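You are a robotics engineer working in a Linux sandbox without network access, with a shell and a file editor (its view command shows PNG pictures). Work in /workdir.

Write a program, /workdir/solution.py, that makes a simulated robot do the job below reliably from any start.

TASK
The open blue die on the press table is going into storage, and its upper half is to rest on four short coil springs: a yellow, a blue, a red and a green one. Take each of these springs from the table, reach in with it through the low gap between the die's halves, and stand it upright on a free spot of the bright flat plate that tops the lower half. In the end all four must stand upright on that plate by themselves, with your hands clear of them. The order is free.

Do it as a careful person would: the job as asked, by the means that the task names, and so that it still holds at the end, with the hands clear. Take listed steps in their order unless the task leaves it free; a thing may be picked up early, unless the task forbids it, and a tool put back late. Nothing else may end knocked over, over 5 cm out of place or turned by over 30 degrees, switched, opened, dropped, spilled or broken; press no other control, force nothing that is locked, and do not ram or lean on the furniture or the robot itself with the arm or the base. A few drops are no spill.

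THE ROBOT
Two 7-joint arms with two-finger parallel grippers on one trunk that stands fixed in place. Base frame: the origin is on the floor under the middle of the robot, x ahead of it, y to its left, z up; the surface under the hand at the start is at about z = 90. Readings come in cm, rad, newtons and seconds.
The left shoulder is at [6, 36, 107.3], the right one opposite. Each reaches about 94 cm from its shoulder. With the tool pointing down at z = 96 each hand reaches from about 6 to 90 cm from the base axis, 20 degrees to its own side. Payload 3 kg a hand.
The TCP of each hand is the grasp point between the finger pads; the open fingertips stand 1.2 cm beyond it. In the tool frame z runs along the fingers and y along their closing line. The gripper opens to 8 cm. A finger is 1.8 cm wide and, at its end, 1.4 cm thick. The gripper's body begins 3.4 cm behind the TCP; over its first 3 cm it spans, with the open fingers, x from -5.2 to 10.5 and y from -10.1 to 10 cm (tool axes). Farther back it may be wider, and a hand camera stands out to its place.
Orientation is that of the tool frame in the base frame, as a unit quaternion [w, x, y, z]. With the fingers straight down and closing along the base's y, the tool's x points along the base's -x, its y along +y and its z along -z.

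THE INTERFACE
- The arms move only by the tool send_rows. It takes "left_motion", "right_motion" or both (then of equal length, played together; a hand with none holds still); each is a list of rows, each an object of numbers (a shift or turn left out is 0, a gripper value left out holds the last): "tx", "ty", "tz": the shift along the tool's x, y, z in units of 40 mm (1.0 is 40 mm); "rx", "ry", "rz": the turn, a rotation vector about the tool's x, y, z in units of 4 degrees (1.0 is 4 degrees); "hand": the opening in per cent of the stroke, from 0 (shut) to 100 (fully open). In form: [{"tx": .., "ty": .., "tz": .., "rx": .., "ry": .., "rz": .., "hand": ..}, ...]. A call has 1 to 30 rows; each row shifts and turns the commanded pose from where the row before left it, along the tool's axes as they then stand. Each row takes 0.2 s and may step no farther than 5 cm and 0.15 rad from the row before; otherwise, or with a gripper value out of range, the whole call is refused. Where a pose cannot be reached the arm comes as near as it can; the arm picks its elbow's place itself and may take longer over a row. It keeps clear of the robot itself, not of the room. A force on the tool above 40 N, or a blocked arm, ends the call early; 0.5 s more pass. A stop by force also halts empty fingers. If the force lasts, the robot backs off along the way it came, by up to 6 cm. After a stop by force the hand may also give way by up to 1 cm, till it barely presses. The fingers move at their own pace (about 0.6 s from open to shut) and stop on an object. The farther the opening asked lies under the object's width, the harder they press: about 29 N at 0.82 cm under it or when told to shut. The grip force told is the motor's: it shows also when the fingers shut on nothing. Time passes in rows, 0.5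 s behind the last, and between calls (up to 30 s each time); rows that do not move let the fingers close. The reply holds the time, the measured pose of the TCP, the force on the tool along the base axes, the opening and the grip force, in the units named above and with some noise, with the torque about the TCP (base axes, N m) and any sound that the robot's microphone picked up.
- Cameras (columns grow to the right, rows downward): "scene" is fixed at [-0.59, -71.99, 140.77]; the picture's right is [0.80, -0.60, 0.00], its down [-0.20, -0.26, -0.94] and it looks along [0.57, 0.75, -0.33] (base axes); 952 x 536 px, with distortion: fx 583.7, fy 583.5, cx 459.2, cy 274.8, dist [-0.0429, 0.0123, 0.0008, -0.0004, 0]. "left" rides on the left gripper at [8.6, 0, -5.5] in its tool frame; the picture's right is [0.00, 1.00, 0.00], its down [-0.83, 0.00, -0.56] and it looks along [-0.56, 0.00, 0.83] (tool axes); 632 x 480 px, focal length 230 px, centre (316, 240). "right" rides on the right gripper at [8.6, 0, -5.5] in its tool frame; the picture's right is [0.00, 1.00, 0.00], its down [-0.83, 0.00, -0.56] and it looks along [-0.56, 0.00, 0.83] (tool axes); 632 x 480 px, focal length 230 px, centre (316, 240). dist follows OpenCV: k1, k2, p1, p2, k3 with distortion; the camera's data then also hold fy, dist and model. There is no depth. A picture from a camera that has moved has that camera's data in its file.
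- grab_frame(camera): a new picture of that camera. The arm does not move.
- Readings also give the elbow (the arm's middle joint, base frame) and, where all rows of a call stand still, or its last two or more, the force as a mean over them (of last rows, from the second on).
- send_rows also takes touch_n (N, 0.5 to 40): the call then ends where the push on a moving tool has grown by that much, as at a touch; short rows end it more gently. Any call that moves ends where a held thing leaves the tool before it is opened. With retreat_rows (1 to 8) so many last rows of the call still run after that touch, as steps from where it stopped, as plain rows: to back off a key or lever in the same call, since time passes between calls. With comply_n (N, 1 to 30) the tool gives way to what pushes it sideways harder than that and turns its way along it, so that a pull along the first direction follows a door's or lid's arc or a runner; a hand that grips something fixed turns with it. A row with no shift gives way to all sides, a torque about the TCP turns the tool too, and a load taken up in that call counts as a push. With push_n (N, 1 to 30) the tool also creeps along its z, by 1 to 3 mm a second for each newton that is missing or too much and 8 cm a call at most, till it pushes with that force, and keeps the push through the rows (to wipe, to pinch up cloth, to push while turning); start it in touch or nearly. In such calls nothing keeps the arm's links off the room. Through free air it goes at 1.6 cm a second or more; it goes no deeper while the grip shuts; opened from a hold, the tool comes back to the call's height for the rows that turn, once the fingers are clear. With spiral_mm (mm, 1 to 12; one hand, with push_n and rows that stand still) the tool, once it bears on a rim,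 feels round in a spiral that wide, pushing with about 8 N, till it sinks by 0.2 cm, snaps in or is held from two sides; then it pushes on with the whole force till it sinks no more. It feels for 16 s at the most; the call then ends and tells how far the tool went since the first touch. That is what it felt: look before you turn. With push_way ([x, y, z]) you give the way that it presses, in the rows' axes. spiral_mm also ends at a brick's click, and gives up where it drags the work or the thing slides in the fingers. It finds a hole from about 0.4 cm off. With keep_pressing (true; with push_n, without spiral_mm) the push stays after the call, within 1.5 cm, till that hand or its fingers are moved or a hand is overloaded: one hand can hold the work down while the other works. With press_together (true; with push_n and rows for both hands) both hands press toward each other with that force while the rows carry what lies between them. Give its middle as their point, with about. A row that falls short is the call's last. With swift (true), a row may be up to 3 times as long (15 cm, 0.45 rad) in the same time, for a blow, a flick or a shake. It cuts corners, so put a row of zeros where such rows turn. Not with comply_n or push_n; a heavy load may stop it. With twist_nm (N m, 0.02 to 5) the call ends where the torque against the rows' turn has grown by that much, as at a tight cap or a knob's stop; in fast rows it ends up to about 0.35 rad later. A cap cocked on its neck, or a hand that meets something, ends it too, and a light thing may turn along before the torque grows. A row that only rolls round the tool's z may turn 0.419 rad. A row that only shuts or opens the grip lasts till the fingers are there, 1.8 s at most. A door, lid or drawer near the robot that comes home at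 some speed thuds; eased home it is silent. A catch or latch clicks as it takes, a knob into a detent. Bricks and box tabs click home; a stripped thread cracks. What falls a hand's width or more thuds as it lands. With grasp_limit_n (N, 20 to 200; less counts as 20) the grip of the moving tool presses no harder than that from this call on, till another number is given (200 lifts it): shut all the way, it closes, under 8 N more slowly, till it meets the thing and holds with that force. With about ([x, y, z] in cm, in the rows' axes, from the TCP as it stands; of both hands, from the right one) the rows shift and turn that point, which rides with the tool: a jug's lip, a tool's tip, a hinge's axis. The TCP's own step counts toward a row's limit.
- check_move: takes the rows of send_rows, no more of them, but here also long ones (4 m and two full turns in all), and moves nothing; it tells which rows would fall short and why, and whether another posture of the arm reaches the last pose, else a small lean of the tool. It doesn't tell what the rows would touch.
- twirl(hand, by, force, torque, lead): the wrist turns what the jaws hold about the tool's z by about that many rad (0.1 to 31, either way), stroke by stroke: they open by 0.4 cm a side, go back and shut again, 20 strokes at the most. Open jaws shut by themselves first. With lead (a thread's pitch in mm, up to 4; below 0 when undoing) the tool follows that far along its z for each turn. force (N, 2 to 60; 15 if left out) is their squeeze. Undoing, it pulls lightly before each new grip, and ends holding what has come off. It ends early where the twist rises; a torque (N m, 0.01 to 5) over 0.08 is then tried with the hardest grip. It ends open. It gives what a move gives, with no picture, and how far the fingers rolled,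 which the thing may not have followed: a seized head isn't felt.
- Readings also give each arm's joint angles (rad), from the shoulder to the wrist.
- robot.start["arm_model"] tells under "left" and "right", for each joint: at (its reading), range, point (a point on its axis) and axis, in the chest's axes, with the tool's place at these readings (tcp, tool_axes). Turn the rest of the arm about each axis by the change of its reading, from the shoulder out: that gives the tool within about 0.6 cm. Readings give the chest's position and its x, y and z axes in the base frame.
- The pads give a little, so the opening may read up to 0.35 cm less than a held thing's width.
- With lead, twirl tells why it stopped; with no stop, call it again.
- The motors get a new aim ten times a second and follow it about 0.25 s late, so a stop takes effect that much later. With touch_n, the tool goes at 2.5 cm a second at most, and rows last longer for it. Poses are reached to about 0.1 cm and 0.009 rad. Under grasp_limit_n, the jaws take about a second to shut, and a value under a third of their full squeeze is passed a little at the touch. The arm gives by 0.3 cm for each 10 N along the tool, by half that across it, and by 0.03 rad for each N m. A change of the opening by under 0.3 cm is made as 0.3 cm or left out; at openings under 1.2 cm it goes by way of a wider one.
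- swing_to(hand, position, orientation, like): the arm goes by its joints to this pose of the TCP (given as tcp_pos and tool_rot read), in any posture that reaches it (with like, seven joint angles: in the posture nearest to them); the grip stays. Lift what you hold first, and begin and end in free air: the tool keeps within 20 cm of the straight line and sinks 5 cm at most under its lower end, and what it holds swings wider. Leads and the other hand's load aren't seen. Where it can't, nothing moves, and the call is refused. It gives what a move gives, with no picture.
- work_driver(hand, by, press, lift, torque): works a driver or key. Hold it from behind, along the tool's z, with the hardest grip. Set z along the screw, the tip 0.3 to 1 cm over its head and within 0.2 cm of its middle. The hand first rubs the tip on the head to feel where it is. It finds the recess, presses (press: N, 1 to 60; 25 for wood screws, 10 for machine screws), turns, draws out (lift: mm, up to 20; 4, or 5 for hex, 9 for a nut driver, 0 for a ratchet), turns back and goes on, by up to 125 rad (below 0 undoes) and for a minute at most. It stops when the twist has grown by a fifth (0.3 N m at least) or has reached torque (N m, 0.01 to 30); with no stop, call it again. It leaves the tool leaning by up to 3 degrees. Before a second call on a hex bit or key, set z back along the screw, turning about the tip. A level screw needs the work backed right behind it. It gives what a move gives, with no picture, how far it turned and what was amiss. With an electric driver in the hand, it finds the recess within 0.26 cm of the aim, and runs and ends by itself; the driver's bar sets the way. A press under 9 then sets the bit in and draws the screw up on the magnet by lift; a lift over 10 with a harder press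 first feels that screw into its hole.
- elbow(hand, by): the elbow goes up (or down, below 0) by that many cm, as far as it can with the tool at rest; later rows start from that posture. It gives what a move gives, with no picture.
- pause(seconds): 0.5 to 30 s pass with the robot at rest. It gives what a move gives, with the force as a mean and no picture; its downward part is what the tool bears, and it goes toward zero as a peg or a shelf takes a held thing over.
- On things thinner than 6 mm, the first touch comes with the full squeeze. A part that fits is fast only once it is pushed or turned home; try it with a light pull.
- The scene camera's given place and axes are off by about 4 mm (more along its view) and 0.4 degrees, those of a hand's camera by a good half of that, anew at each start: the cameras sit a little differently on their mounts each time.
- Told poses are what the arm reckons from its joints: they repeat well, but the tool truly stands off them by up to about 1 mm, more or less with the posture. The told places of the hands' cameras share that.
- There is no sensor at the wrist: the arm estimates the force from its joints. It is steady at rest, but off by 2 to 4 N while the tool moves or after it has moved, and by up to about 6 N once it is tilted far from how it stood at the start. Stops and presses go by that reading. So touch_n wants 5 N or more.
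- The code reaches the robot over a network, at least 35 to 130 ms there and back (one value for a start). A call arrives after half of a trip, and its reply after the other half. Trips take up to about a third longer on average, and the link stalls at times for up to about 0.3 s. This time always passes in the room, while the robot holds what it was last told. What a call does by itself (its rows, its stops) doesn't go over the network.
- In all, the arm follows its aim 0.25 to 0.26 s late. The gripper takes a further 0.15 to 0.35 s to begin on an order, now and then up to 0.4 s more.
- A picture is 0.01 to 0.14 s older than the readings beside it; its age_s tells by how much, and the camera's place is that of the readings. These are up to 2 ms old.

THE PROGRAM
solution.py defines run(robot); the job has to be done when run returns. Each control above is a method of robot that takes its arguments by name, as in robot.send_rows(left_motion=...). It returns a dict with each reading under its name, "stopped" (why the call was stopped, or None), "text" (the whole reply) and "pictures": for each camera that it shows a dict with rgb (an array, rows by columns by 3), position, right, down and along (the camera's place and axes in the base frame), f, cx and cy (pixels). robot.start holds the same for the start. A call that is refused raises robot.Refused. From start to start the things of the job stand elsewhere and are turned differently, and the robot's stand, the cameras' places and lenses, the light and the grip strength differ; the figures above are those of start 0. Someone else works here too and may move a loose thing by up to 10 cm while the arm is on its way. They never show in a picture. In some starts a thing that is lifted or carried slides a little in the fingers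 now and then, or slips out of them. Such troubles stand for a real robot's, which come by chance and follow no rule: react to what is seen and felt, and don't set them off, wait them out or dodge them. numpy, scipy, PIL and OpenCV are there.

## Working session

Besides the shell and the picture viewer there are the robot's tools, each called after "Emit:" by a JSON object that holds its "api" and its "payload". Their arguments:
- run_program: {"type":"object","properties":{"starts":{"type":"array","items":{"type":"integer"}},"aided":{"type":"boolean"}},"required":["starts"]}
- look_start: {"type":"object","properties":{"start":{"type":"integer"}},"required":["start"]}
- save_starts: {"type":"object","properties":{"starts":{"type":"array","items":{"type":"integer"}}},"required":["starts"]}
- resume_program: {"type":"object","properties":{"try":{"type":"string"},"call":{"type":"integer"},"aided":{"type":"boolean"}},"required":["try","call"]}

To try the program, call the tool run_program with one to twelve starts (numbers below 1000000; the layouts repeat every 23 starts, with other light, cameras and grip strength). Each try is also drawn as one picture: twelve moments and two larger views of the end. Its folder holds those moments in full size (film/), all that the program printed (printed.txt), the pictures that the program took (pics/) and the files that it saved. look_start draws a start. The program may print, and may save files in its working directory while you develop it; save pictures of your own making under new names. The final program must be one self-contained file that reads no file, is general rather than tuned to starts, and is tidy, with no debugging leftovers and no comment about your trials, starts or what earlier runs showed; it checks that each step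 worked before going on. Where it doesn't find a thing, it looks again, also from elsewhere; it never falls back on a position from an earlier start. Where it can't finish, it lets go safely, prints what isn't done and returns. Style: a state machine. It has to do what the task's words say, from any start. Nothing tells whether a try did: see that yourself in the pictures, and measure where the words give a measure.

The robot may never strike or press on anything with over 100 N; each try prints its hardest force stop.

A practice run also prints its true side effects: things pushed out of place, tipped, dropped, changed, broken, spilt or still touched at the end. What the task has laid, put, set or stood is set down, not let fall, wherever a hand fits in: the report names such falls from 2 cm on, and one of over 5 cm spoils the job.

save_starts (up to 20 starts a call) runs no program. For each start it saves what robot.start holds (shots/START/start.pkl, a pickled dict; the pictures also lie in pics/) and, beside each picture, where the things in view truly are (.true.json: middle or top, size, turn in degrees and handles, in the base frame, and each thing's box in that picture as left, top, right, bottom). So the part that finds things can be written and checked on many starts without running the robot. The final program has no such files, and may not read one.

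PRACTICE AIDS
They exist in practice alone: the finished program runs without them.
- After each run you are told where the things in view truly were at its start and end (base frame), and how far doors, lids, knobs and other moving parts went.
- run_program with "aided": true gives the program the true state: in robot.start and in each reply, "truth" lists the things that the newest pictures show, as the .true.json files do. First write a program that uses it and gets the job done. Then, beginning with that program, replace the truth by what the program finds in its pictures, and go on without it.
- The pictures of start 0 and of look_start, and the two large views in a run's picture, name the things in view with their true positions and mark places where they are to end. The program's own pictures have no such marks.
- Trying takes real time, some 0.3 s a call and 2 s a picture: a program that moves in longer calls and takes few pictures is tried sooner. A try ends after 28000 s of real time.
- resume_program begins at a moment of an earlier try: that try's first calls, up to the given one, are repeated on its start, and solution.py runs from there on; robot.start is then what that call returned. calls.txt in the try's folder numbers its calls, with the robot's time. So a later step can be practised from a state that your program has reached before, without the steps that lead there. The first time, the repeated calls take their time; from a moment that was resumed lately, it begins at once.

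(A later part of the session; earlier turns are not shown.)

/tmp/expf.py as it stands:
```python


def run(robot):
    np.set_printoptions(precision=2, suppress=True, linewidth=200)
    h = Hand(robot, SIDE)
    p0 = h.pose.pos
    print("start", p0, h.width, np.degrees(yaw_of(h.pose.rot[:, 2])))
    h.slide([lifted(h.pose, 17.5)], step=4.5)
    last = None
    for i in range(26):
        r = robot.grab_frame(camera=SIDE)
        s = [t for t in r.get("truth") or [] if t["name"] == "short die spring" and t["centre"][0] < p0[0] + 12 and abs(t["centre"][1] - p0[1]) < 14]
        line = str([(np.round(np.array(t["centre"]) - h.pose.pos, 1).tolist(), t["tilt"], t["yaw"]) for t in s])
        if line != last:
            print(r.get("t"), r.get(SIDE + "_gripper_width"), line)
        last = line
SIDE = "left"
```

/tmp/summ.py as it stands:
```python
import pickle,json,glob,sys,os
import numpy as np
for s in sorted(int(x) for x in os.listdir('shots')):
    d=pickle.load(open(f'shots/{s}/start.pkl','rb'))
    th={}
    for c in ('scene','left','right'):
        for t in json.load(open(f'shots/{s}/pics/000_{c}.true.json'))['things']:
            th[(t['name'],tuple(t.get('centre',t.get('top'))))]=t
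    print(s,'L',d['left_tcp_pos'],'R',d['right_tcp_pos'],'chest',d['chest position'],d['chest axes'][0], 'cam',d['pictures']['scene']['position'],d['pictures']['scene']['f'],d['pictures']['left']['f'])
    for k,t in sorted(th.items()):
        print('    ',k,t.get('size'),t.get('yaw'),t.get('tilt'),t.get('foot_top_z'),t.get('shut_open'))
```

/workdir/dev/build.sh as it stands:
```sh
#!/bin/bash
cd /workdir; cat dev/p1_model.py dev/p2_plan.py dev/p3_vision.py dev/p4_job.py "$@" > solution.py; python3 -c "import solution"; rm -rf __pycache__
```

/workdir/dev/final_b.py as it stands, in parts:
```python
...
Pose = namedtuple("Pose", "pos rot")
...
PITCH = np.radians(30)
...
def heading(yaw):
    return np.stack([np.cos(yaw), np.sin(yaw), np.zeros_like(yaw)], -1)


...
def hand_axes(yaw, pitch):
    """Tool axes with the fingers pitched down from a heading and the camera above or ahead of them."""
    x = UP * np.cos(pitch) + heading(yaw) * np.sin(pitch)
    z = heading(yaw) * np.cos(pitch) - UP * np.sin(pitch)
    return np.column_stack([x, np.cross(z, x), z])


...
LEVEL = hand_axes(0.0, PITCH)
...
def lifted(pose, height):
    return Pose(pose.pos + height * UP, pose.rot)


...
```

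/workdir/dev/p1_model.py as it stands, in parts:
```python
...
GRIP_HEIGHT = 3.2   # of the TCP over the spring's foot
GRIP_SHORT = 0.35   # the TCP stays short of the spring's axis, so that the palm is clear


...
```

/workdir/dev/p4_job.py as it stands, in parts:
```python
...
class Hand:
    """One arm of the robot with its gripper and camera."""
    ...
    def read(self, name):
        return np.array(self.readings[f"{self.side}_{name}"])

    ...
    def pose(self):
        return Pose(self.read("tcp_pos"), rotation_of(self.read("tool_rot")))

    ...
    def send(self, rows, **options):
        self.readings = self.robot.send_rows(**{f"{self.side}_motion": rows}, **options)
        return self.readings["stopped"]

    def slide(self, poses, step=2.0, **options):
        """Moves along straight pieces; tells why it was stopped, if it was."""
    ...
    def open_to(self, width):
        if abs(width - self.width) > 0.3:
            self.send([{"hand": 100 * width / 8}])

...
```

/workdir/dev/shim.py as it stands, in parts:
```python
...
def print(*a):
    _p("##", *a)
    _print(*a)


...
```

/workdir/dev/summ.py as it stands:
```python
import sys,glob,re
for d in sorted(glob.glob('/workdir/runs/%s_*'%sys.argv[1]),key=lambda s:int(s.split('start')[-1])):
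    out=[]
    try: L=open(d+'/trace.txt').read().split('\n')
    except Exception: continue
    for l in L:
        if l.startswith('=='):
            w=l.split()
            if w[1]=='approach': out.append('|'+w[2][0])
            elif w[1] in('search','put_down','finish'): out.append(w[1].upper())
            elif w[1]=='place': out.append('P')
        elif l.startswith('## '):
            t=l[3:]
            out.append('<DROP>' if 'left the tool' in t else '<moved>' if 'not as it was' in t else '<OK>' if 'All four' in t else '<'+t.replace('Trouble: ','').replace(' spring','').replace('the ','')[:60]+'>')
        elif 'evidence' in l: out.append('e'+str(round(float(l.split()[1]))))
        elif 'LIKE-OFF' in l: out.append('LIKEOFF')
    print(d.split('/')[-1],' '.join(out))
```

Emit:
{"api": "resume_program", "payload": {"try": "021_start153", "call": 99, "aided": true}}

```text
start 153: the program ran to its end; ended at 221 s after 27 calls; force stops 0; side effects: none; picture: runs/022_start153/film.png
truly, at the start (base frame, cm): short die spring middle [43.0, 26.2, 93.2], turned -90.0 degrees; die nest top [83.0, 8.0, 111.0], turned -90.0 degrees; short die spring middle [44.0, -17.7, 93.2], turned 167.0 degrees; short die spring middle [43.6, 20.0, 93.2], turned 103.0 degrees; short die spring middle [41.8, 3.5, 93.2], turned 159.0 degrees
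truly, at the end (base frame, cm): short die spring middle [75.0, 1.1, 114.2], turned -65.0 degrees; die nest top [83.0, 8.0, 111.0], turned -90.0 degrees; short die spring middle [78.6, 8.1, 114.2], turned -152.0 degrees; short die spring middle [75.0, 15.2, 114.2], turned 171.0 degrees; short die spring middle [33.6, 17.4, 93.2], turned 96.0 degrees; die lifter pad middle [83.0, 8.0, 110.4], slid to -0.0 (shut 0.0, open 5.2); clamp nut middle [61.2, 42.2, 94.6], turned -90.0 degrees; front die strap middle [61.2, 44.0, 92.8], turned -90.0 degrees
truly, parts that move: die lifter pad slides from 0 (shut) to 52 (open) mm: -0 at the start, -0 to -0 on the way, -0 at the end
start [52.88  7.69 96.22] 3.59 0.4455484698995255
None None [([-16.9, 8.9, -18.4], 44, 95.0)]
None None [([-17.3, 9.3, -17.6], 36, 98.0)]
None None [([-17.5, 9.6, -20.0], 30, 99.0)]
None None [([-17.7, 10.4, -18.7], 26, 99.0)]
None None [([-17.9, 11.2, -19.8], 26, 99.0)]
None None [([-17.9, 11.5, -19.4], 28, 99.0)]
None None [([-17.9, 11.5, -19.7], 28, 99.0)]
None None [([-17.7, 11.1, -19.9], 27, 99.0)]
None None [([-17.6, 10.8, -20.0], 26, 99.0)]
None None [([-17.8, 10.5, -20.0], 24, 99.0)]
None None [([-18.1, 10.1, -20.1], 18, 100.0)]
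None None [([-18.9, 9.8, -20.2], 10, 102.0)]
None None [([-19.6, 10.0, -20.3], 7, 103.0)]
None None [([-20.0, 10.7, -20.1], 13, 103.0)]
None None [([-19.6, 11.0, -20.2], 13, 104.0)]
None None [([-19.0, 10.6, -20.3], 6, 106.0)]
None None [([-19.0, 9.9, -20.3], 7, 106.0)]
None None [([-19.2, 9.6, -20.4], 3, 104.0)]
None None [([-19.2, 9.7, -20.5], 1, 98.0)]
None None [([-19.2, 9.7, -20.5], 0, 96.0)]
```

```bash
cd /workdir; sed -i 's/lifted(h.pose, 17.5)/lifted(h.pose, 8.9)/; s/range(26)/range(32)/; s/print(r.get("t"), r.get(SIDE + "_gripper_width"), line)/print(i, line)/' /tmp/expf.py; dev/build.sh /tmp/expf.py
```

```text
(no output)
```

Emit:
{"api": "resume_program", "payload": {"try": "021_start153", "call": 99, "aided": true}}

```text
start 153: the program ran to its end; ended at 220 s after 33 calls; force stops 0; side effects: spring is still touched; picture: runs/023_start153/film.png
truly, at the start (base frame, cm): short die spring middle [43.0, 26.2, 93.2], turned -90.0 degrees; die nest top [83.0, 8.0, 111.0], turned -90.0 degrees; short die spring middle [44.0, -17.7, 93.2], turned 167.0 degrees; short die spring middle [43.6, 20.0, 93.2], turned 103.0 degrees; short die spring middle [41.8, 3.5, 93.2], turned 159.0 degrees
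truly, at the end (base frame, cm): short die spring middle [75.0, 1.1, 114.2], turned -65.0 degrees; die nest top [83.0, 8.0, 111.0], turned -90.0 degrees; short die spring middle [78.6, 8.1, 114.2], turned -152.0 degrees; short die spring middle [75.0, 15.2, 114.2], turned 171.0 degrees; short die spring middle [53.4, 7.6, 105.2], turned 112.0 degrees; die lifter pad middle [83.0, 8.0, 110.4], slid to -0.0 (shut 0.0, open 5.2); clamp nut middle [61.2, 42.2, 94.6], turned -90.0 degrees; front die strap middle [61.2, 44.0, 92.8], turned -90.0 degrees
truly, parts that move: die lifter pad slides from 0 (shut) to 52 (open) mm: -0 at the start, -0 to -0 on the way, -0 at the end
start [52.89  7.7  96.22] 3.59 0.44532065639625606
0 [([0.5, -0.1, 0.1], 1, 113.0)]
7 [([0.5, -0.1, 0.1], 1, 112.0)]
```

```bash
cd /workdir; cat > /tmp/expg.py <<'E'


def run(robot):
    np.set_printoptions(precision=2, suppress=True, linewidth=200)
    h = max((Hand(robot, s) for s in ("left", "right")), key=lambda h: h.pose.pos[0])
    p0, w = h.pose.pos, h.width
    if VARIANT == "B":
        h.send([{"hand": 100 * (w - UNDER) / 8}])
    if VARIANT == "C":
        h.send([{"hand": 0}], grasp_limit_n=20)
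    print(VARIANT, p0, w, h.width, "force", h.read("grasp_force"))
    s = h.slide([lifted(h.pose, 118.6 - p0[2])])
    print((s or "no stop")[:70], h.pose.pos, h.width)
    robot.pause(seconds=5)
E
cat > dev/v.sh <<'E'
#!/bin/bash
echo "VARIANT, UNDER = '$1', ${2:-0}" > /tmp/var.py; /workdir/dev/build.sh /tmp/expg.py /tmp/var.py
E
chmod +x dev/v.sh; dev/v.sh B 0.32
```

```text
(no output)
```

Emit:
{"api": "resume_program", "payload": {"try": "021_start153", "call": 99, "aided": true}}

```text
start 153: the program ran to its end; ended at 227 s after 3 calls; force stops 0; side effects: spring is still touched; picture: runs/024_start153/film.png
truly, at the start (base frame, cm): short die spring middle [43.0, 26.2, 93.2], turned -90.0 degrees; die nest top [83.0, 8.0, 111.0], turned -90.0 degrees; short die spring middle [44.0, -17.7, 93.2], turned 167.0 degrees; short die spring middle [43.6, 20.0, 93.2], turned 103.0 degrees; short die spring middle [41.8, 3.5, 93.2], turned 159.0 degrees
truly, at the end (base frame, cm): short die spring middle [75.0, 1.1, 114.2], turned -65.0 degrees; die nest top [83.0, 8.0, 111.0], turned -90.0 degrees; short die spring middle [78.6, 8.1, 114.2], turned -152.0 degrees; short die spring middle [75.0, 15.2, 114.2], turned 171.0 degrees; short die spring middle [53.4, 7.7, 118.7], turned 112.0 degrees; die lifter pad middle [83.0, 8.0, 110.4], slid to -0.0 (shut 0.0, open 5.2); clamp nut middle [61.2, 42.2, 94.6], turned -90.0 degrees
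truly, parts that move: die lifter pad slides from 0 (shut) to 52 (open) mm: -0 at the start, -0 to -0 on the way, -0 at the end
B [52.89  7.7  96.22] 3.59 3.6 force 20.7
no stop [ 52.91   7.78 118.51] 3.6
```

Emit:
{"api": "resume_program", "payload": {"try": "021_start151", "call": 59, "aided": true}}

```text
start 151: the program ran to its end; ended at 131 s after 3 calls; force stops 0; side effects: spring tipped; spring tipped; spring is still touched; picture: runs/025_start151/film.png
truly, at the start (base frame, cm): short die spring middle [45.0, 22.0, 93.2], turned 135.0 degrees; die nest top [83.0, 3.0, 111.0], turned -90.0 degrees; short die spring middle [44.6, -8.1, 93.2], turned -27.0 degrees; short die spring middle [45.6, 13.9, 93.2], turned -152.0 degrees; short die spring middle [43.7, 6.7, 93.2], turned -166.0 degrees
truly, at the end (base frame, cm): short die spring middle [45.0, 22.0, 93.2], turned 135.0 degrees; die nest top [83.0, 3.0, 111.0], turned -90.0 degrees; short die spring middle [14.9, 11.0, 75.8], turned -104.0 degrees; short die spring middle [46.0, -11.4, 91.8], turned -156.0 degrees; short die spring middle [78.5, 3.0, 114.2], turned -169.0 degrees; die lifter pad middle [83.0, 3.0, 110.4], slid to -0.0 (shut 0.0, open 5.2); clamp nut middle [61.2, 37.2, 94.6], turned -90.0 degrees; front die strap middle [61.2, 39.0, 92.8], turned -90.0 degrees
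truly, parts that move: die lifter pad slides from 0 (shut) to 52 (open) mm: -0 at the start, -0 to -0 on the way, -0 at the end
B [52.94  1.96 96.18] 3.72 3.74 force 21.6
stopped in row 10 (right hand): the held thing left the tool; the comm [ 52.85   1.97 114.2 ] 3.35
```

Emit:
{"api": "resume_program", "payload": {"try": "017_start131", "call": 30, "aided": true}}

```text
start 131: the program ran to its end; ended at 93 s after 3 calls; force stops 0; side effects: spring tipped; picture: runs/026_start131/film.png
truly, at the start (base frame, cm): short die spring middle [42.6, 9.5, 93.2], turned -59.0 degrees; die nest top [83.0, -2.0, 111.0], turned -90.0 degrees; short die spring middle [42.9, -34.1, 93.2], turned 47.0 degrees; short die spring middle [45.1, -4.8, 93.2], turned -25.0 degrees; short die spring middle [43.6, -15.0, 93.2], turned -123.0 degrees
truly, at the end (base frame, cm): short die spring middle [50.7, 0.9, 91.8], turned -147.0 degrees; die nest top [83.0, -2.0, 111.0], turned -90.0 degrees; short die spring middle [42.9, -34.1, 93.2], turned 47.0 degrees; short die spring middle [78.6, -1.9, 114.2], turned -32.0 degrees; short die spring middle [43.6, -15.0, 93.2], turned -123.0 degrees; die lifter pad middle [83.0, -2.0, 110.4], slid to -0.0 (shut 0.0, open 5.2); clamp nut middle [61.2, 32.2, 94.6], turned -90.0 degrees; front die strap middle [61.2, 34.0, 92.8], turned -90.0 degrees
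truly, parts that move: die lifter pad slides from 0 (shut) to 52 (open) mm: -0 at the start, -0 to -0 on the way, -0 at the end
B [52.94 -3.02 96.18] 3.72 3.75 force 16.9
stopped in row 8 (right hand): the held thing left the tool; the comma [ 52.77  -2.96 110.87] 3.45
```

```bash
cd /workdir; cat > /tmp/expg.py <<'E'


TARGETS = {(42, 10): ((52.92, -3.01, 96.15), -15), (42, 6): ((52.94, 1.96, 96.18), -15), (43, 6): ((52.94, 1.96, 96.18), -15)}


def run(robot):
    np.set_printoptions(precision=2, suppress=True, linewidth=200)
    h = max((Hand(robot, s) for s in ("left", "right")), key=lambda h: h.pose.pos[0])
    p0, rot = h.pose
    pos, yaw = TARGETS.get(tuple(np.round(p0[:2]).astype(int).tolist()), ((52.89, 7.7, 96.22), 0))
    ahead = rot @ LEVEL.T @ (1, 0, 0)
    h.slide([Pose(p0 - UNDER * ahead, rot)])
    h.open_to(0)
    h.slide([lifted(h.pose, 3)])
    h.slide([Pose(np.array(pos) - UNDER * heading(np.radians(yaw)), hand_axes(np.radians(yaw), PITCH))])
    r = robot.grab_frame(camera=h.side)
    seat = [LEVEL @ h.pose.rot.T @ (np.array(t["centre"]) - h.pose.pos) for t in r["truth"] if t["name"] == "short die spring"]
    print("delta", UNDER, p0, h.width, "seat", min(seat, key=np.linalg.norm))
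    s = h.slide([lifted(h.pose, 118.6 - h.pose.pos[2])])
    print((s or "no stop")[:20], h.pose.pos)
    robot.pause(seconds=5)
E
dev/v.sh D 0.35
```

```text
(no output)
```

Emit:
{"api": "resume_program", "payload": {"try": "021_start151", "call": 54, "aided": true}}

```text
start 151: the program ran to its end; ended at 130 s after 7 calls; force stops 0; side effects: spring tipped; picture: runs/027_start151/film.png
truly, at the start (base frame, cm): short die spring middle [45.0, 22.0, 93.2], turned 135.0 degrees; die nest top [83.0, 3.0, 111.0], turned -90.0 degrees; short die spring middle [44.6, -8.1, 93.2], turned -27.0 degrees; short die spring middle [45.6, 13.9, 93.2], turned -152.0 degrees; short die spring middle [43.7, 6.7, 93.2], turned -166.0 degrees
truly, at the end (base frame, cm): short die spring middle [45.0, 22.0, 93.2], turned 135.0 degrees; die nest top [83.0, 3.0, 111.0], turned -90.0 degrees; short die spring middle [53.4, 1.9, 93.2], turned -37.0 degrees; short die spring middle [46.0, -11.4, 91.8], turned -156.0 degrees; short die spring middle [78.5, 3.0, 114.2], turned -169.0 degrees; die lifter pad middle [83.0, 3.0, 110.4], slid to -0.0 (shut 0.0, open 5.2); clamp nut middle [61.2, 37.2, 94.6], turned -90.0 degrees; front die strap middle [61.2, 39.0, 92.8], turned -90.0 degrees
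truly, parts that move: die lifter pad slides from 0 (shut) to 52 (open) mm: -0 at the start, -0 to -0 on the way, -0 at the end
delta 0.35 [42.01  5.59 93.17] 3.75 seat [ 0.63  0.02 -0.  ]
stopped in row 10 (r [ 52.69   2.04 114.02]
```

Emit:
{"api": "resume_program", "payload": {"try": "017_start131", "call": 25, "aided": true}}

```text
start 131: the program ran to its end; ended at 92 s after 7 calls; force stops 0; side effects: spring was dropped, not set down; short die spring was let fall 5 cm into its place; picture: runs/028_start131/film.png
truly, at the start (base frame, cm): short die spring middle [42.6, 9.5, 93.2], turned -59.0 degrees; die nest top [83.0, -2.0, 111.0], turned -90.0 degrees; short die spring middle [42.9, -34.1, 93.2], turned 47.0 degrees; short die spring middle [45.1, -4.8, 93.2], turned -25.0 degrees; short die spring middle [43.6, -15.0, 93.2], turned -123.0 degrees
truly, at the end (base frame, cm): short die spring middle [53.3, -3.0, 93.2], turned -82.0 degrees; die nest top [83.0, -2.0, 111.0], turned -90.0 degrees; short die spring middle [42.9, -34.1, 93.2], turned 47.0 degrees; short die spring middle [78.6, -1.9, 114.2], turned -32.0 degrees; short die spring middle [43.6, -15.0, 93.2], turned -123.0 degrees; die lifter pad middle [83.0, -2.0, 110.4], slid to -0.0 (shut 0.0, open 5.2); clamp nut middle [61.2, 32.2, 94.6], turned -90.0 degrees; front die strap middle [61.2, 34.0, 92.8], turned -90.0 degrees
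truly, parts that move: die lifter pad slides from 0 (shut) to 52 (open) mm: -0 at the start, -0 to -0 on the way, -0 at the end
delta 0.35 [42.36  9.79 93.1 ] 3.6 seat [ 0.71 -0.03  0.01]
stopped in row 8 (ri [ 52.6   -2.92 110.82]
```

Emit:
{"api": "resume_program", "payload": {"try": "021_start153", "call": 95, "aided": true}}

```text
start 153: the program ran to its end; ended at 226 s after 7 calls; force stops 0; side effects: spring tipped; picture: runs/029_start153/film.png
truly, at the start (base frame, cm): short die spring middle [43.0, 26.2, 93.2], turned -90.0 degrees; die nest top [83.0, 8.0, 111.0], turned -90.0 degrees; short die spring middle [44.0, -17.7, 93.2], turned 167.0 degrees; short die spring middle [43.6, 20.0, 93.2], turned 103.0 degrees; short die spring middle [41.8, 3.5, 93.2], turned 159.0 degrees
truly, at the end (base frame, cm): short die spring middle [75.0, 1.1, 114.2], turned -65.0 degrees; die nest top [83.0, 8.0, 111.0], turned -90.0 degrees; short die spring middle [78.6, 8.1, 114.2], turned -152.0 degrees; short die spring middle [75.0, 15.2, 114.2], turned 171.0 degrees; short die spring middle [40.9, 44.1, 91.8], turned -165.0 degrees; die lifter pad middle [83.0, 8.0, 110.4], slid to -0.0 (shut 0.0, open 5.2); clamp nut middle [61.2, 42.2, 94.6], turned -90.0 degrees; front die strap middle [61.2, 44.0, 92.8], turned -90.0 degrees
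truly, parts that move: die lifter pad slides from 0 (shut) to 52 (open) mm: -0 at the start, -0 to -0 on the way, -0 at the end
delta 0.35 [44.   12.25 92.21] 3.59 seat [ 0.85 -0.15  0.06]
stopped in row 11 (l [ 52.72   7.67 115.62]
```

```bash
cd /workdir; dev/v.sh D 0.15
```

```text
(no output)
```

Emit:
{"api": "resume_program", "payload": {"try": "021_start153", "call": 95, "aided": true}}

```text
start 153: the program ran to its end; ended at 226 s after 7 calls; force stops 0; side effects: spring is still touched; picture: runs/030_start153/film.png
truly, at the start (base frame, cm): short die spring middle [43.0, 26.2, 93.2], turned -90.0 degrees; die nest top [83.0, 8.0, 111.0], turned -90.0 degrees; short die spring middle [44.0, -17.7, 93.2], turned 167.0 degrees; short die spring middle [43.6, 20.0, 93.2], turned 103.0 degrees; short die spring middle [41.8, 3.5, 93.2], turned 159.0 degrees
truly, at the end (base frame, cm): short die spring middle [75.0, 1.1, 114.2], turned -65.0 degrees; die nest top [83.0, 8.0, 111.0], turned -90.0 degrees; short die spring middle [78.6, 8.1, 114.2], turned -152.0 degrees; short die spring middle [75.0, 15.2, 114.2], turned 171.0 degrees; short die spring middle [53.4, 7.6, 118.6], turned 112.0 degrees; die lifter pad middle [83.0, 8.0, 110.4], slid to -0.0 (shut 0.0, open 5.2); clamp nut middle [61.2, 42.2, 94.6], turned -90.0 degrees
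truly, parts that move: die lifter pad slides from 0 (shut) to 52 (open) mm: -0 at the start, -0 to -0 on the way, -0 at the end
delta 0.15 [44.   12.25 92.21] 3.59 seat [ 0.68 -0.12  0.  ]
no stop [ 52.72   7.69 118.54]
```

Emit:
{"api": "resume_program", "payload": {"try": "017_start131", "call": 25, "aided": true}}

```text
start 131: the program ran to its end; ended at 93 s after 7 calls; force stops 0; side effects: spring is still touched; picture: runs/031_start131/film.png
truly, at the start (base frame, cm): short die spring middle [42.6, 9.5, 93.2], turned -59.0 degrees; die nest top [83.0, -2.0, 111.0], turned -90.0 degrees; short die spring middle [42.9, -34.1, 93.2], turned 47.0 degrees; short die spring middle [45.1, -4.8, 93.2], turned -25.0 degrees; short die spring middle [43.6, -15.0, 93.2], turned -123.0 degrees
truly, at the end (base frame, cm): short die spring middle [53.2, -3.1, 118.8], turned -77.0 degrees; die nest top [83.0, -2.0, 111.0], turned -90.0 degrees; short die spring middle [42.9, -34.1, 93.2], turned 47.0 degrees; short die spring middle [78.6, -1.9, 114.2], turned -32.0 degrees; short die spring middle [43.6, -15.0, 93.2], turned -123.0 degrees; die lifter pad middle [83.0, -2.0, 110.4], slid to -0.0 (shut 0.0, open 5.2); clamp nut middle [61.2, 32.2, 94.6], turned -90.0 degrees
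truly, parts that move: die lifter pad slides from 0 (shut) to 52 (open) mm: -0 at the start, -0 to -0 on the way, -0 at the end
delta 0.15 [42.36  9.79 93.1 ] 3.69 seat [ 0.45 -0.02  0.12]
no stop [ 52.68  -2.9  118.59]
```

```bash
cd /workdir; dev/v.sh D 0.6
```

```text
(no output)
```

Emit:
{"api": "resume_program", "payload": {"try": "021_start151", "call": 54, "aided": true}}

```text
start 151: the program ran to its end; ended at 131 s after 7 calls; force stops 0; side effects: spring tipped; spring is still touched; picture: runs/032_start151/film.png
truly, at the start (base frame, cm): short die spring middle [45.0, 22.0, 93.2], turned 135.0 degrees; die nest top [83.0, 3.0, 111.0], turned -90.0 degrees; short die spring middle [44.6, -8.1, 93.2], turned -27.0 degrees; short die spring middle [45.6, 13.9, 93.2], turned -152.0 degrees; short die spring middle [43.7, 6.7, 93.2], turned -166.0 degrees
truly, at the end (base frame, cm): short die spring middle [45.0, 22.0, 93.2], turned 135.0 degrees; die nest top [83.0, 3.0, 111.0], turned -90.0 degrees; short die spring middle [53.0, 2.0, 118.5], turned -26.0 degrees; short die spring middle [46.0, -11.4, 91.8], turned -156.0 degrees; short die spring middle [78.5, 3.0, 114.2], turned -169.0 degrees; die lifter pad middle [83.0, 3.0, 110.4], slid to -0.0 (shut 0.0, open 5.2); clamp nut middle [61.2, 37.2, 94.6], turned -90.0 degrees
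truly, parts that move: die lifter pad slides from 0 (shut) to 52 (open) mm: -0 at the start, -0 to -0 on the way, -0 at the end
delta 0.6 [42.01  5.59 93.17] 3.77 seat [0.7  0.03 0.01]
no stop [ 52.32   2.09 118.52]
```

Emit:
{"api": "resume_program", "payload": {"try": "017_start131", "call": 25, "aided": true}}

```text
start 131: the program ran to its end; ended at 93 s after 7 calls; force stops 0; side effects: spring is still touched; picture: runs/033_start131/film.png
truly, at the start (base frame, cm): short die spring middle [42.6, 9.5, 93.2], turned -59.0 degrees; die nest top [83.0, -2.0, 111.0], turned -90.0 degrees; short die spring middle [42.9, -34.1, 93.2], turned 47.0 degrees; short die spring middle [45.1, -4.8, 93.2], turned -25.0 degrees; short die spring middle [43.6, -15.0, 93.2], turned -123.0 degrees
truly, at the end (base frame, cm): short die spring middle [53.2, -3.1, 118.7], turned -76.0 degrees; die nest top [83.0, -2.0, 111.0], turned -90.0 degrees; short die spring middle [42.9, -34.1, 93.2], turned 47.0 degrees; short die spring middle [78.6, -1.9, 114.2], turned -32.0 degrees; short die spring middle [43.6, -15.0, 93.2], turned -123.0 degrees; die lifter pad middle [83.0, -2.0, 110.4], slid to -0.0 (shut 0.0, open 5.2); clamp nut middle [61.2, 32.2, 94.6], turned -90.0 degrees
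truly, parts that move: die lifter pad slides from 0 (shut) to 52 (open) mm: -0 at the start, -0 to -0 on the way, -0 at the end
delta 0.6 [42.36  9.79 93.1 ] 3.69 seat [ 0.92 -0.07  0.07]
no stop [ 52.34  -2.87 118.61]
```

```bash
cd /workdir; python3 - <<'E'
f='dev/p1_model.py';s=open(f).read()
a="GRIP_SHORT = 0.35   # the TCP stays short of the spring's axis, so that the palm is clear\n"
b="GRIP_SHORT = 0.6    # the pads' lowest corner is on the spring's axis, so one that slips out falls straight\n"
assert s.count(a)==1; open(f,'w').write(s.replace(a,b))
E
dev/build.sh dev/shim.py
```

```text
(no output)
```

Emit:
{"api": "run_program", "payload": {"starts": [114,116,117,121,122,125,133,137,141,143,151,153], "aided": true}}

```text
start 114: the program ran to its end; ended at 239 s after 101 calls; force stops 0; side effects: none; picture: runs/034_start114/film.png
truly, at the start (base frame, cm): short die spring middle [41.5, 30.2, 93.2], turned -103.0 degrees; die nest top [83.0, 8.0, 111.0], turned -90.0 degrees; short die spring middle [42.3, -9.2, 93.2], turned -35.0 degrees; short die spring middle [41.1, 19.6, 93.2], turned 144.0 degrees; short die spring middle [43.0, 12.5, 93.2], turned -175.0 degrees
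truly, at the end (base frame, cm): short die spring middle [75.3, 15.1, 114.2], turned -103.0 degrees; die nest top [83.0, 8.0, 111.0], turned -90.0 degrees; short die spring middle [73.2, 8.1, 114.2], turned -112.0 degrees; short die spring middle [75.3, 1.1, 114.2], turned 133.0 degrees; short die spring middle [78.9, 8.1, 114.2], turned 148.0 degrees
truly, parts that move: die lifter pad slides from 0 (shut) to 52 (open) mm: -0 at the start, -0 to -0 on the way, -0 at the end
Trouble: the right hand did not arrive, stopped in row 13 (right hand): the held thing left the tool.
All four springs stand on the plate.

start 116: the program ran to its end; ended at 188 s after 86 calls; force stops 0; side effects: none; picture: runs/034_start116/film.png
truly, at the start (base frame, cm): short die spring middle [43.0, 17.8, 93.2], turned -85.0 degrees; die nest top [83.0, -2.0, 111.0], turned -90.0 degrees; short die spring middle [41.5, -16.1, 93.2], turned -72.0 degrees; short die spring middle [42.2, 0.3, 93.2], turned -24.0 degrees; short die spring middle [43.0, -8.6, 93.2], turned -90.0 degrees
truly, at the end (base frame, cm): short die spring middle [78.5, -2.2, 114.2], turned -87.0 degrees; die nest top [83.0, -2.0, 111.0], turned -90.0 degrees; short die spring middle [72.4, -2.1, 114.2], turned -22.0 degrees; short die spring middle [74.9, -9.2, 114.2], turned -57.0 degrees; short die spring middle [74.9, 4.9, 114.2], turned -53.0 degrees
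truly, parts that move: die lifter pad slides from 0 (shut) to 52 (open) mm: -0 at the start, -0 to -0 on the way, -0 at the end
Trouble: the blue spring has slid in the fingers.
All four springs stand on the plate.

start 117: the program ran to its end; ended at 282 s after 118 calls; force stops 0; side effects: none; picture: runs/034_start117/film.png
truly, at the start (base frame, cm): short die spring middle [40.2, 29.3, 93.2], turned -87.0 degrees; die nest top [78.0, 3.0, 111.0], turned -90.0 degrees; short die spring middle [40.0, -25.4, 93.2], turned -150.0 degrees; short die spring middle [39.1, 12.0, 93.2], turned 121.0 degrees; short die spring middle [39.9, -10.0, 93.2], turned 103.0 degrees; die lifter pad middle [78.0, 3.0, 110.4], slid to -0.0 (shut 0.0, open 5.2)
truly, at the end (base frame, cm): short die spring middle [68.0, 3.4, 114.2], turned -111.0 degrees; die nest top [78.0, 3.0, 111.0], turned -90.0 degrees; short die spring middle [70.4, -3.6, 114.2], turned -95.0 degrees; short die spring middle [74.3, 3.3, 114.2], turned 109.0 degrees; short die spring middle [70.5, 10.3, 114.2], turned 122.0 degrees
truly, parts that move: die lifter pad slides from 0 (shut) to 52 (open) mm: -0 at the start, -0 to -0 on the way, -0 at the end
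Trouble: the red spring has slid in the fingers.
Trouble: the right hand did not arrive, stopped in row 14 (right hand): the held thing left the tool.
Trouble: the red spring has slid in the fingers.
All four springs stand on the plate.

start 121: the program ran to its end; ended at 318 s after 135 calls; force stops 0; side effects: none; picture: runs/034_start121/film.png
truly, at the start (base frame, cm): short die spring middle [44.3, 26.6, 93.2], turned -159.0 degrees; die nest top [83.0, 3.0, 111.0], turned -90.0 degrees; short die spring middle [46.5, -26.1, 93.2], turned -166.0 degrees; short die spring middle [45.3, 13.7, 93.2], turned -57.0 degrees; short die spring middle [45.9, -3.9, 93.2], turned -177.0 degrees
truly, at the end (base frame, cm): short die spring middle [75.5, 10.4, 114.2], turned -102.0 degrees; die nest top [83.0, 3.0, 111.0], turned -90.0 degrees; short die spring middle [75.6, -3.7, 114.2], turned -127.0 degrees; short die spring middle [73.0, 3.4, 114.2], turned -67.0 degrees; short die spring middle [79.0, 3.4, 114.2], turned 179.0 degrees
truly, parts that move: die lifter pad slides from 0 (shut) to 52 (open) mm: -0 at the start, -0 to -0 on the way, -0 at the end
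Trouble: the right hand did not arrive, stopped in row 5 (right hand): the held thing left the tool.
Trouble: the green spring has slid in the fingers.
Trouble: the blue spring has slid in the fingers.
Trouble: the blue spring has slid in the fingers.
All four springs stand on the plate.

start 122: the program ran to its end; ended at 456 s after 188 calls; force stops 0; side effects: none; picture: runs/034_start122/film.png
truly, at the start (base frame, cm): short die spring middle [36.1, 34.2, 93.2], turned 83.0 degrees; die nest top [78.0, 8.0, 111.0], turned -90.0 degrees; short die spring middle [38.0, -19.5, 93.2], turned 48.0 degrees; short die spring middle [36.5, 14.6, 93.2], turned -97.0 degrees; short die spring middle [36.9, -3.1, 93.2], turned -129.0 degrees
truly, at the end (base frame, cm): short die spring middle [70.0, 1.1, 114.2], turned -82.0 degrees; short die spring middle [69.9, 15.1, 114.2], turned -8.0 degrees; short die spring middle [73.4, 8.1, 114.2], turned -73.0 degrees; short die spring middle [37.6, -2.4, 93.2], turned -118.0 degrees
truly, parts that move: die lifter pad slides from 0 (shut) to 52 (open) mm: -0 at the start, -0 to -0 on the way, -0 at the end
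Trouble: the right hand did not arrive, stopped in row 5 (right hand): the held thing left the tool.
Trouble: the right hand did not arrive, stopped in row 6 (right hand): the held thing left the tool.
Trouble: the right hand did not arrive, stopped in row 8 (right hand): the held thing left the tool.
Trouble: the yellow spring has slid in the fingers.
Trouble: there is no room round the green spring.
Not on the plate: red.

start 125: the program ran to its end; ended at 316 s after 148 calls; force stops 0; side effects: spring tipped; spring on the floor; spring was dropped, not set down; picture: runs/034_start125/film.png
truly, at the start (base frame, cm): short die spring middle [41.9, 35.1, 93.2], turned 73.0 degrees; die nest top [83.0, 8.0, 111.0], turned -90.0 degrees; short die spring middle [41.5, -18.4, 93.2], turned -140.0 degrees; short die spring middle [43.0, 10.1, 93.2], turned 5.0 degrees; short die spring middle [42.6, -6.3, 93.2], turned -19.0 degrees
truly, at the end (base frame, cm): short die spring middle [23.0, 13.4, 1.8], turned 57.0 degrees; die nest top [83.0, 8.0, 111.0], turned -90.0 degrees; short die spring middle [75.2, 15.2, 114.2], turned -70.0 degrees; short die spring middle [75.3, 1.3, 114.2], turned 8.0 degrees; short die spring middle [78.8, 8.3, 114.2], turned -9.0 degrees
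truly, parts that move: die lifter pad slides from 0 (shut) to 52 (open) mm: -0 at the start, -0 to -0 on the way, -0 at the end
Trouble: the blue spring has slid in the fingers.
Trouble: the yellow spring has slid in the fingers.
Trouble: the right hand did not arrive, stopped in row 10 (right hand): the held thing left the tool.
Not on the plate: yellow.

start 133: the program ran to its end; ended at 166 s after 72 calls; force stops 0; side effects: none; picture: runs/034_start133/film.png
truly, at the start (base frame, cm): short die spring middle [38.3, 23.3, 93.2], turned 96.0 degrees; die nest top [78.0, 3.0, 111.0], turned -90.0 degrees; short die spring middle [37.6, -25.2, 93.2], turned 71.0 degrees; short die spring middle [38.0, 11.6, 93.2], turned -19.0 degrees; short die spring middle [37.5, -12.1, 93.2], turned -1.0 degrees
truly, at the end (base frame, cm): short die spring middle [69.9, 10.2, 114.2], turned 101.0 degrees; die nest top [78.0, 3.0, 111.0], turned -90.0 degrees; short die spring middle [67.3, 3.2, 114.2], turned 142.0 degrees; short die spring middle [73.4, 3.3, 114.2], turned -28.0 degrees; short die spring middle [70.0, -3.7, 114.2], turned 19.0 degrees
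truly, parts that move: die lifter pad slides from 0 (shut) to 52 (open) mm: -0 at the start, -0 to -0 on the way, -0 at the end
All four springs stand on the plate.

start 137: the program ran to its end; ended at 168 s after 71 calls; force stops 0; side effects: none; picture: runs/034_start137/film.png
truly, at the start (base frame, cm): short die spring middle [41.5, 30.2, 93.2], turned -103.0 degrees; die nest top [83.0, 8.0, 111.0], turned -90.0 degrees; short die spring middle [42.3, -9.2, 93.2], turned -35.0 degrees; short die spring middle [41.1, 19.6, 93.2], turned 145.0 degrees; short die spring middle [43.0, 12.5, 93.2], turned -175.0 degrees; die lifter pad middle [83.0, 8.0, 110.4], slid to -0.0 (shut 0.0, open 5.2)
truly, at the end (base frame, cm): short die spring middle [73.0, 7.9, 114.2], turned -114.0 degrees; die nest top [83.0, 8.0, 111.0], turned -90.0 degrees; short die spring middle [75.1, 0.9, 114.2], turned -20.0 degrees; short die spring middle [75.1, 14.9, 114.2], turned 160.0 degrees; short die spring middle [78.9, 7.9, 114.2], turned 147.0 degrees
truly, parts that move: die lifter pad slides from 0 (shut) to 52 (open) mm: -0 at the start, -0 to -0 on the way, -0 at the end
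All four springs stand on the plate.

start 141: the program ran to its end; ended at 271 s after 136 calls; force stops 0; side effects: none; picture: runs/034_start141/film.png
truly, at the start (base frame, cm): short die spring middle [38.3, 25.5, 93.2], turned 117.0 degrees; die nest top [78.0, -2.0, 111.0], turned -90.0 degrees; short die spring middle [37.8, -30.8, 93.2], turned -157.0 degrees; short die spring middle [39.5, 3.8, 93.2], turned -112.0 degrees; short die spring middle [38.2, -15.3, 93.2], turned 27.0 degrees
truly, at the end (base frame, cm): short die spring middle [70.1, 5.1, 114.2], turned 141.0 degrees; short die spring middle [67.8, -2.0, 114.2], turned -112.0 degrees; short die spring middle [73.5, -1.8, 114.2], turned -116.0 degrees; short die spring middle [70.0, -8.9, 114.2], turned 53.0 degrees
truly, parts that move: die lifter pad slides from 0 (shut) to 52 (open) mm: -0 at the start, -0 to -0 on the way, -0 at the end
Trouble: the right hand did not arrive, stopped in row 11 (right hand): the held thing left the tool.
Trouble: the left hand did not arrive, stopped in row 6 (left hand): the held thing left the tool.
Trouble: the left hand did not arrive, stopped in row 6 (left hand): the held thing left the tool.
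Trouble: the green spring has slid in the fingers.
All four springs stand on the plate.

start 143: the program ran to its end; ended at 283 s after 117 calls; force stops 0; side effects: none; picture: runs/034_start143/film.png
truly, at the start (base frame, cm): short die spring middle [47.0, 28.2, 93.2], turned 118.0 degrees; die nest top [88.0, -2.0, 111.0], turned -90.0 degrees; short die spring middle [45.3, -27.9, 93.2], turned -121.0 degrees; short die spring middle [46.0, 5.7, 93.2], turned 151.0 degrees; short die spring middle [46.5, -10.7, 93.2], turned -66.0 degrees
truly, at the end (base frame, cm): short die spring middle [79.9, 5.2, 114.2], turned 82.0 degrees; short die spring middle [77.5, -1.7, 114.2], turned 68.0 degrees; short die spring middle [79.6, -8.9, 114.2], turned 133.0 degrees; short die spring middle [83.1, -1.8, 114.2], turned -56.0 degrees
truly, parts that move: die lifter pad slides from 0 (shut) to 52 (open) mm: -0 at the start, -0 to -0 on the way, -0 at the end
Trouble: the right hand did not arrive, stopped in row 11 (right hand): the held thing left the tool.
Trouble: the green spring has slid in the fingers.
Trouble: the left hand did not arrive, stopped in row 4 (left hand): the held thing left the tool.
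All four springs stand on the plate.

start 151: the program ran to its end; ended at 379 s after 180 calls; force stops 0; side effects: none; picture: runs/034_start151/film.png
truly, at the start (base frame, cm): short die spring middle [45.0, 22.0, 93.2], turned 135.0 degrees; die nest top [83.0, 3.0, 111.0], turned -90.0 degrees; short die spring middle [44.6, -8.1, 93.2], turned -27.0 degrees; short die spring middle [45.6, 13.9, 93.2], turned -152.0 degrees; short die spring middle [43.7, 6.7, 93.2], turned -166.0 degrees
truly, at the end (base frame, cm): short die spring middle [75.0, 10.1, 114.2], turned 173.0 degrees; die nest top [83.0, 3.0, 111.0], turned -90.0 degrees; short die spring middle [74.8, -4.0, 114.2], turned -22.0 degrees; short die spring middle [78.4, 3.0, 114.2], turned -169.0 degrees; short die spring middle [72.7, 3.0, 114.2], turned -113.0 degrees
truly, parts that move: die lifter pad slides from 0 (shut) to 52 (open) mm: -0 at the start, -0 to -0 on the way, -0 at the end
Trouble: the right hand did not arrive, stopped in row 7 (right hand): the held thing left the tool.
Trouble: the yellow spring has slid in the fingers.
Trouble: the yellow spring has slid in the fingers.
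Trouble: the red spring is not to be seen.
Trouble: the red spring is not to be seen.
Trouble: the red spring is not to be seen.
Trouble: the right hand did not arrive, stopped in row 7 (right hand): the held thing left the tool.
All four springs stand on the plate.

start 153: the program ran to its end; ended at 249 s after 117 calls; force stops 0; side effects: none; picture: runs/034_start153/film.png
truly, at the start (base frame, cm): short die spring middle [43.0, 26.2, 93.2], turned -90.0 degrees; die nest top [83.0, 8.0, 111.0], turned -90.0 degrees; short die spring middle [44.0, -17.7, 93.2], turned 167.0 degrees; short die spring middle [43.6, 20.0, 93.2], turned 103.0 degrees; short die spring middle [41.8, 3.5, 93.2], turned 159.0 degrees
truly, at the end (base frame, cm): short die spring middle [72.6, 8.0, 114.2], turned -157.0 degrees; die nest top [83.0, 8.0, 111.0], turned -90.0 degrees; short die spring middle [75.1, 1.1, 114.2], turned -172.0 degrees; short die spring middle [75.1, 15.0, 114.2], turned 48.0 degrees; short die spring middle [78.5, 8.2, 114.2], turned 149.0 degrees
truly, parts that move: die lifter pad slides from 0 (shut) to 52 (open) mm: -0 at the start, -0 to -0 on the way, -0 at the end
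Trouble: the green spring has slid in the fingers.
Trouble: the blue spring has slid in the fingers.
Trouble: the left hand did not arrive, stopped in row 4 (left hand): the held thing left the tool.
All four springs stand on the plate.
```

```bash
cd /workdir; python3 /tmp/dr2.py 034; python3 dev/summ.py 034 | sed -E 's/ e-?[0-9]+//g; s/ has slid in fingers.//g; s/SEARCH/S/g; s/PUT_DOWN/PD/g'
```

```text
034_start125 w 3.58 took at 30 seat [ 0.68  0.   -0.05] h 21 LOST
034_start143 w 3.58 took at 30 seat [ 0.6   0.24 -0.56] h 10 lie d=[-0.4 -0.8]
034_start143 w 3.58 took at 30 seat [ 0.94 -0.11 -0.79] h 22 UP  d=[ 0.9 -0.3]
034_start153 w 3.59 took at 30 seat [ 0.61  0.16 -0.24] h 10 UP  d=[0.4 0.3]
034_start141 w 3.62 took at 30 seat [ 0.78 -0.02 -0.57] h 13 UP  d=[0.6 0.1]
034_start117 w 3.84 took at 30 seat [ 0.68 -0.18 -0.38] h 25 UP  d=[-2.7  0.9]
034_start122 w 3.84 took at 30 seat [ 0.64  0.06 -0.74] h 11 lie d=[-7.5  2.7]
034_start141 w 3.84 took at 30 seat [ 0.56  0.01 -0.75] h 14 UP  d=[ 0.5 -0. ]
034_start141 w 3.84 took at 30 seat [ 0.57 -0.02 -0.16] h 23 UP  d=[0.8 0.3]
034_start114 w 3.88 took at 30 seat [ 0.74  0.   -1.14] h 25 lie d=[1.  8.8]
034_start114 |r P |g <DROP> S |b P |y P |g PD |g P FINISH <OK>
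034_start116 |b <blue> PD |y P |b P |r P |g P FINISH <OK>
034_start117 |b P |r <red> PD |r <DROP> S |r <red> PD |g P |r P |y P FINISH <OK>
034_start121 |b <DROP> S |r P |g <green> PD |g P |y P |b <blue> PD |b <blue> PD |b P FINISH <OK>
034_start122 |b <DROP> S |r <DROP> S S S S |g <DROP> S |y <yellow> S |g <there is no room round green.> |b P |y PD |y P |g PD |g P FINISH <Not on plate: red.>
034_start125 |b <blue> PD |r P |b P |g P |y <yellow> PD |y <DROP> S S S S FINISH <Not on plate: yellow.>
034_start133 |b P |r P |y P |g P FINISH <OK>
034_start137 |r P |g P |b P |y P FINISH <OK>
034_start141 |b P |r P |y <DROP> S |y <DROP> S |y P |g <DROP> S |g <green> PD |g P FINISH <OK>
034_start143 |r P |b <DROP> S |b P |g <green> PD |g <DROP> S |y P |g P FINISH <OK>
034_start151 |r <DROP> S |b P |g P |y <yellow> PD |y <yellow> PD |y P |r <red is not to be seen.> S |r <red is not to be seen.> S |r <red is not to be seen.> S |r PD |r <DROP> S |r PD |r P FINISH <OK>
034_start153 |r P |g <green> PD |g P |b <blue> PD |b P |y <DROP> S |y P FINISH <OK>
```

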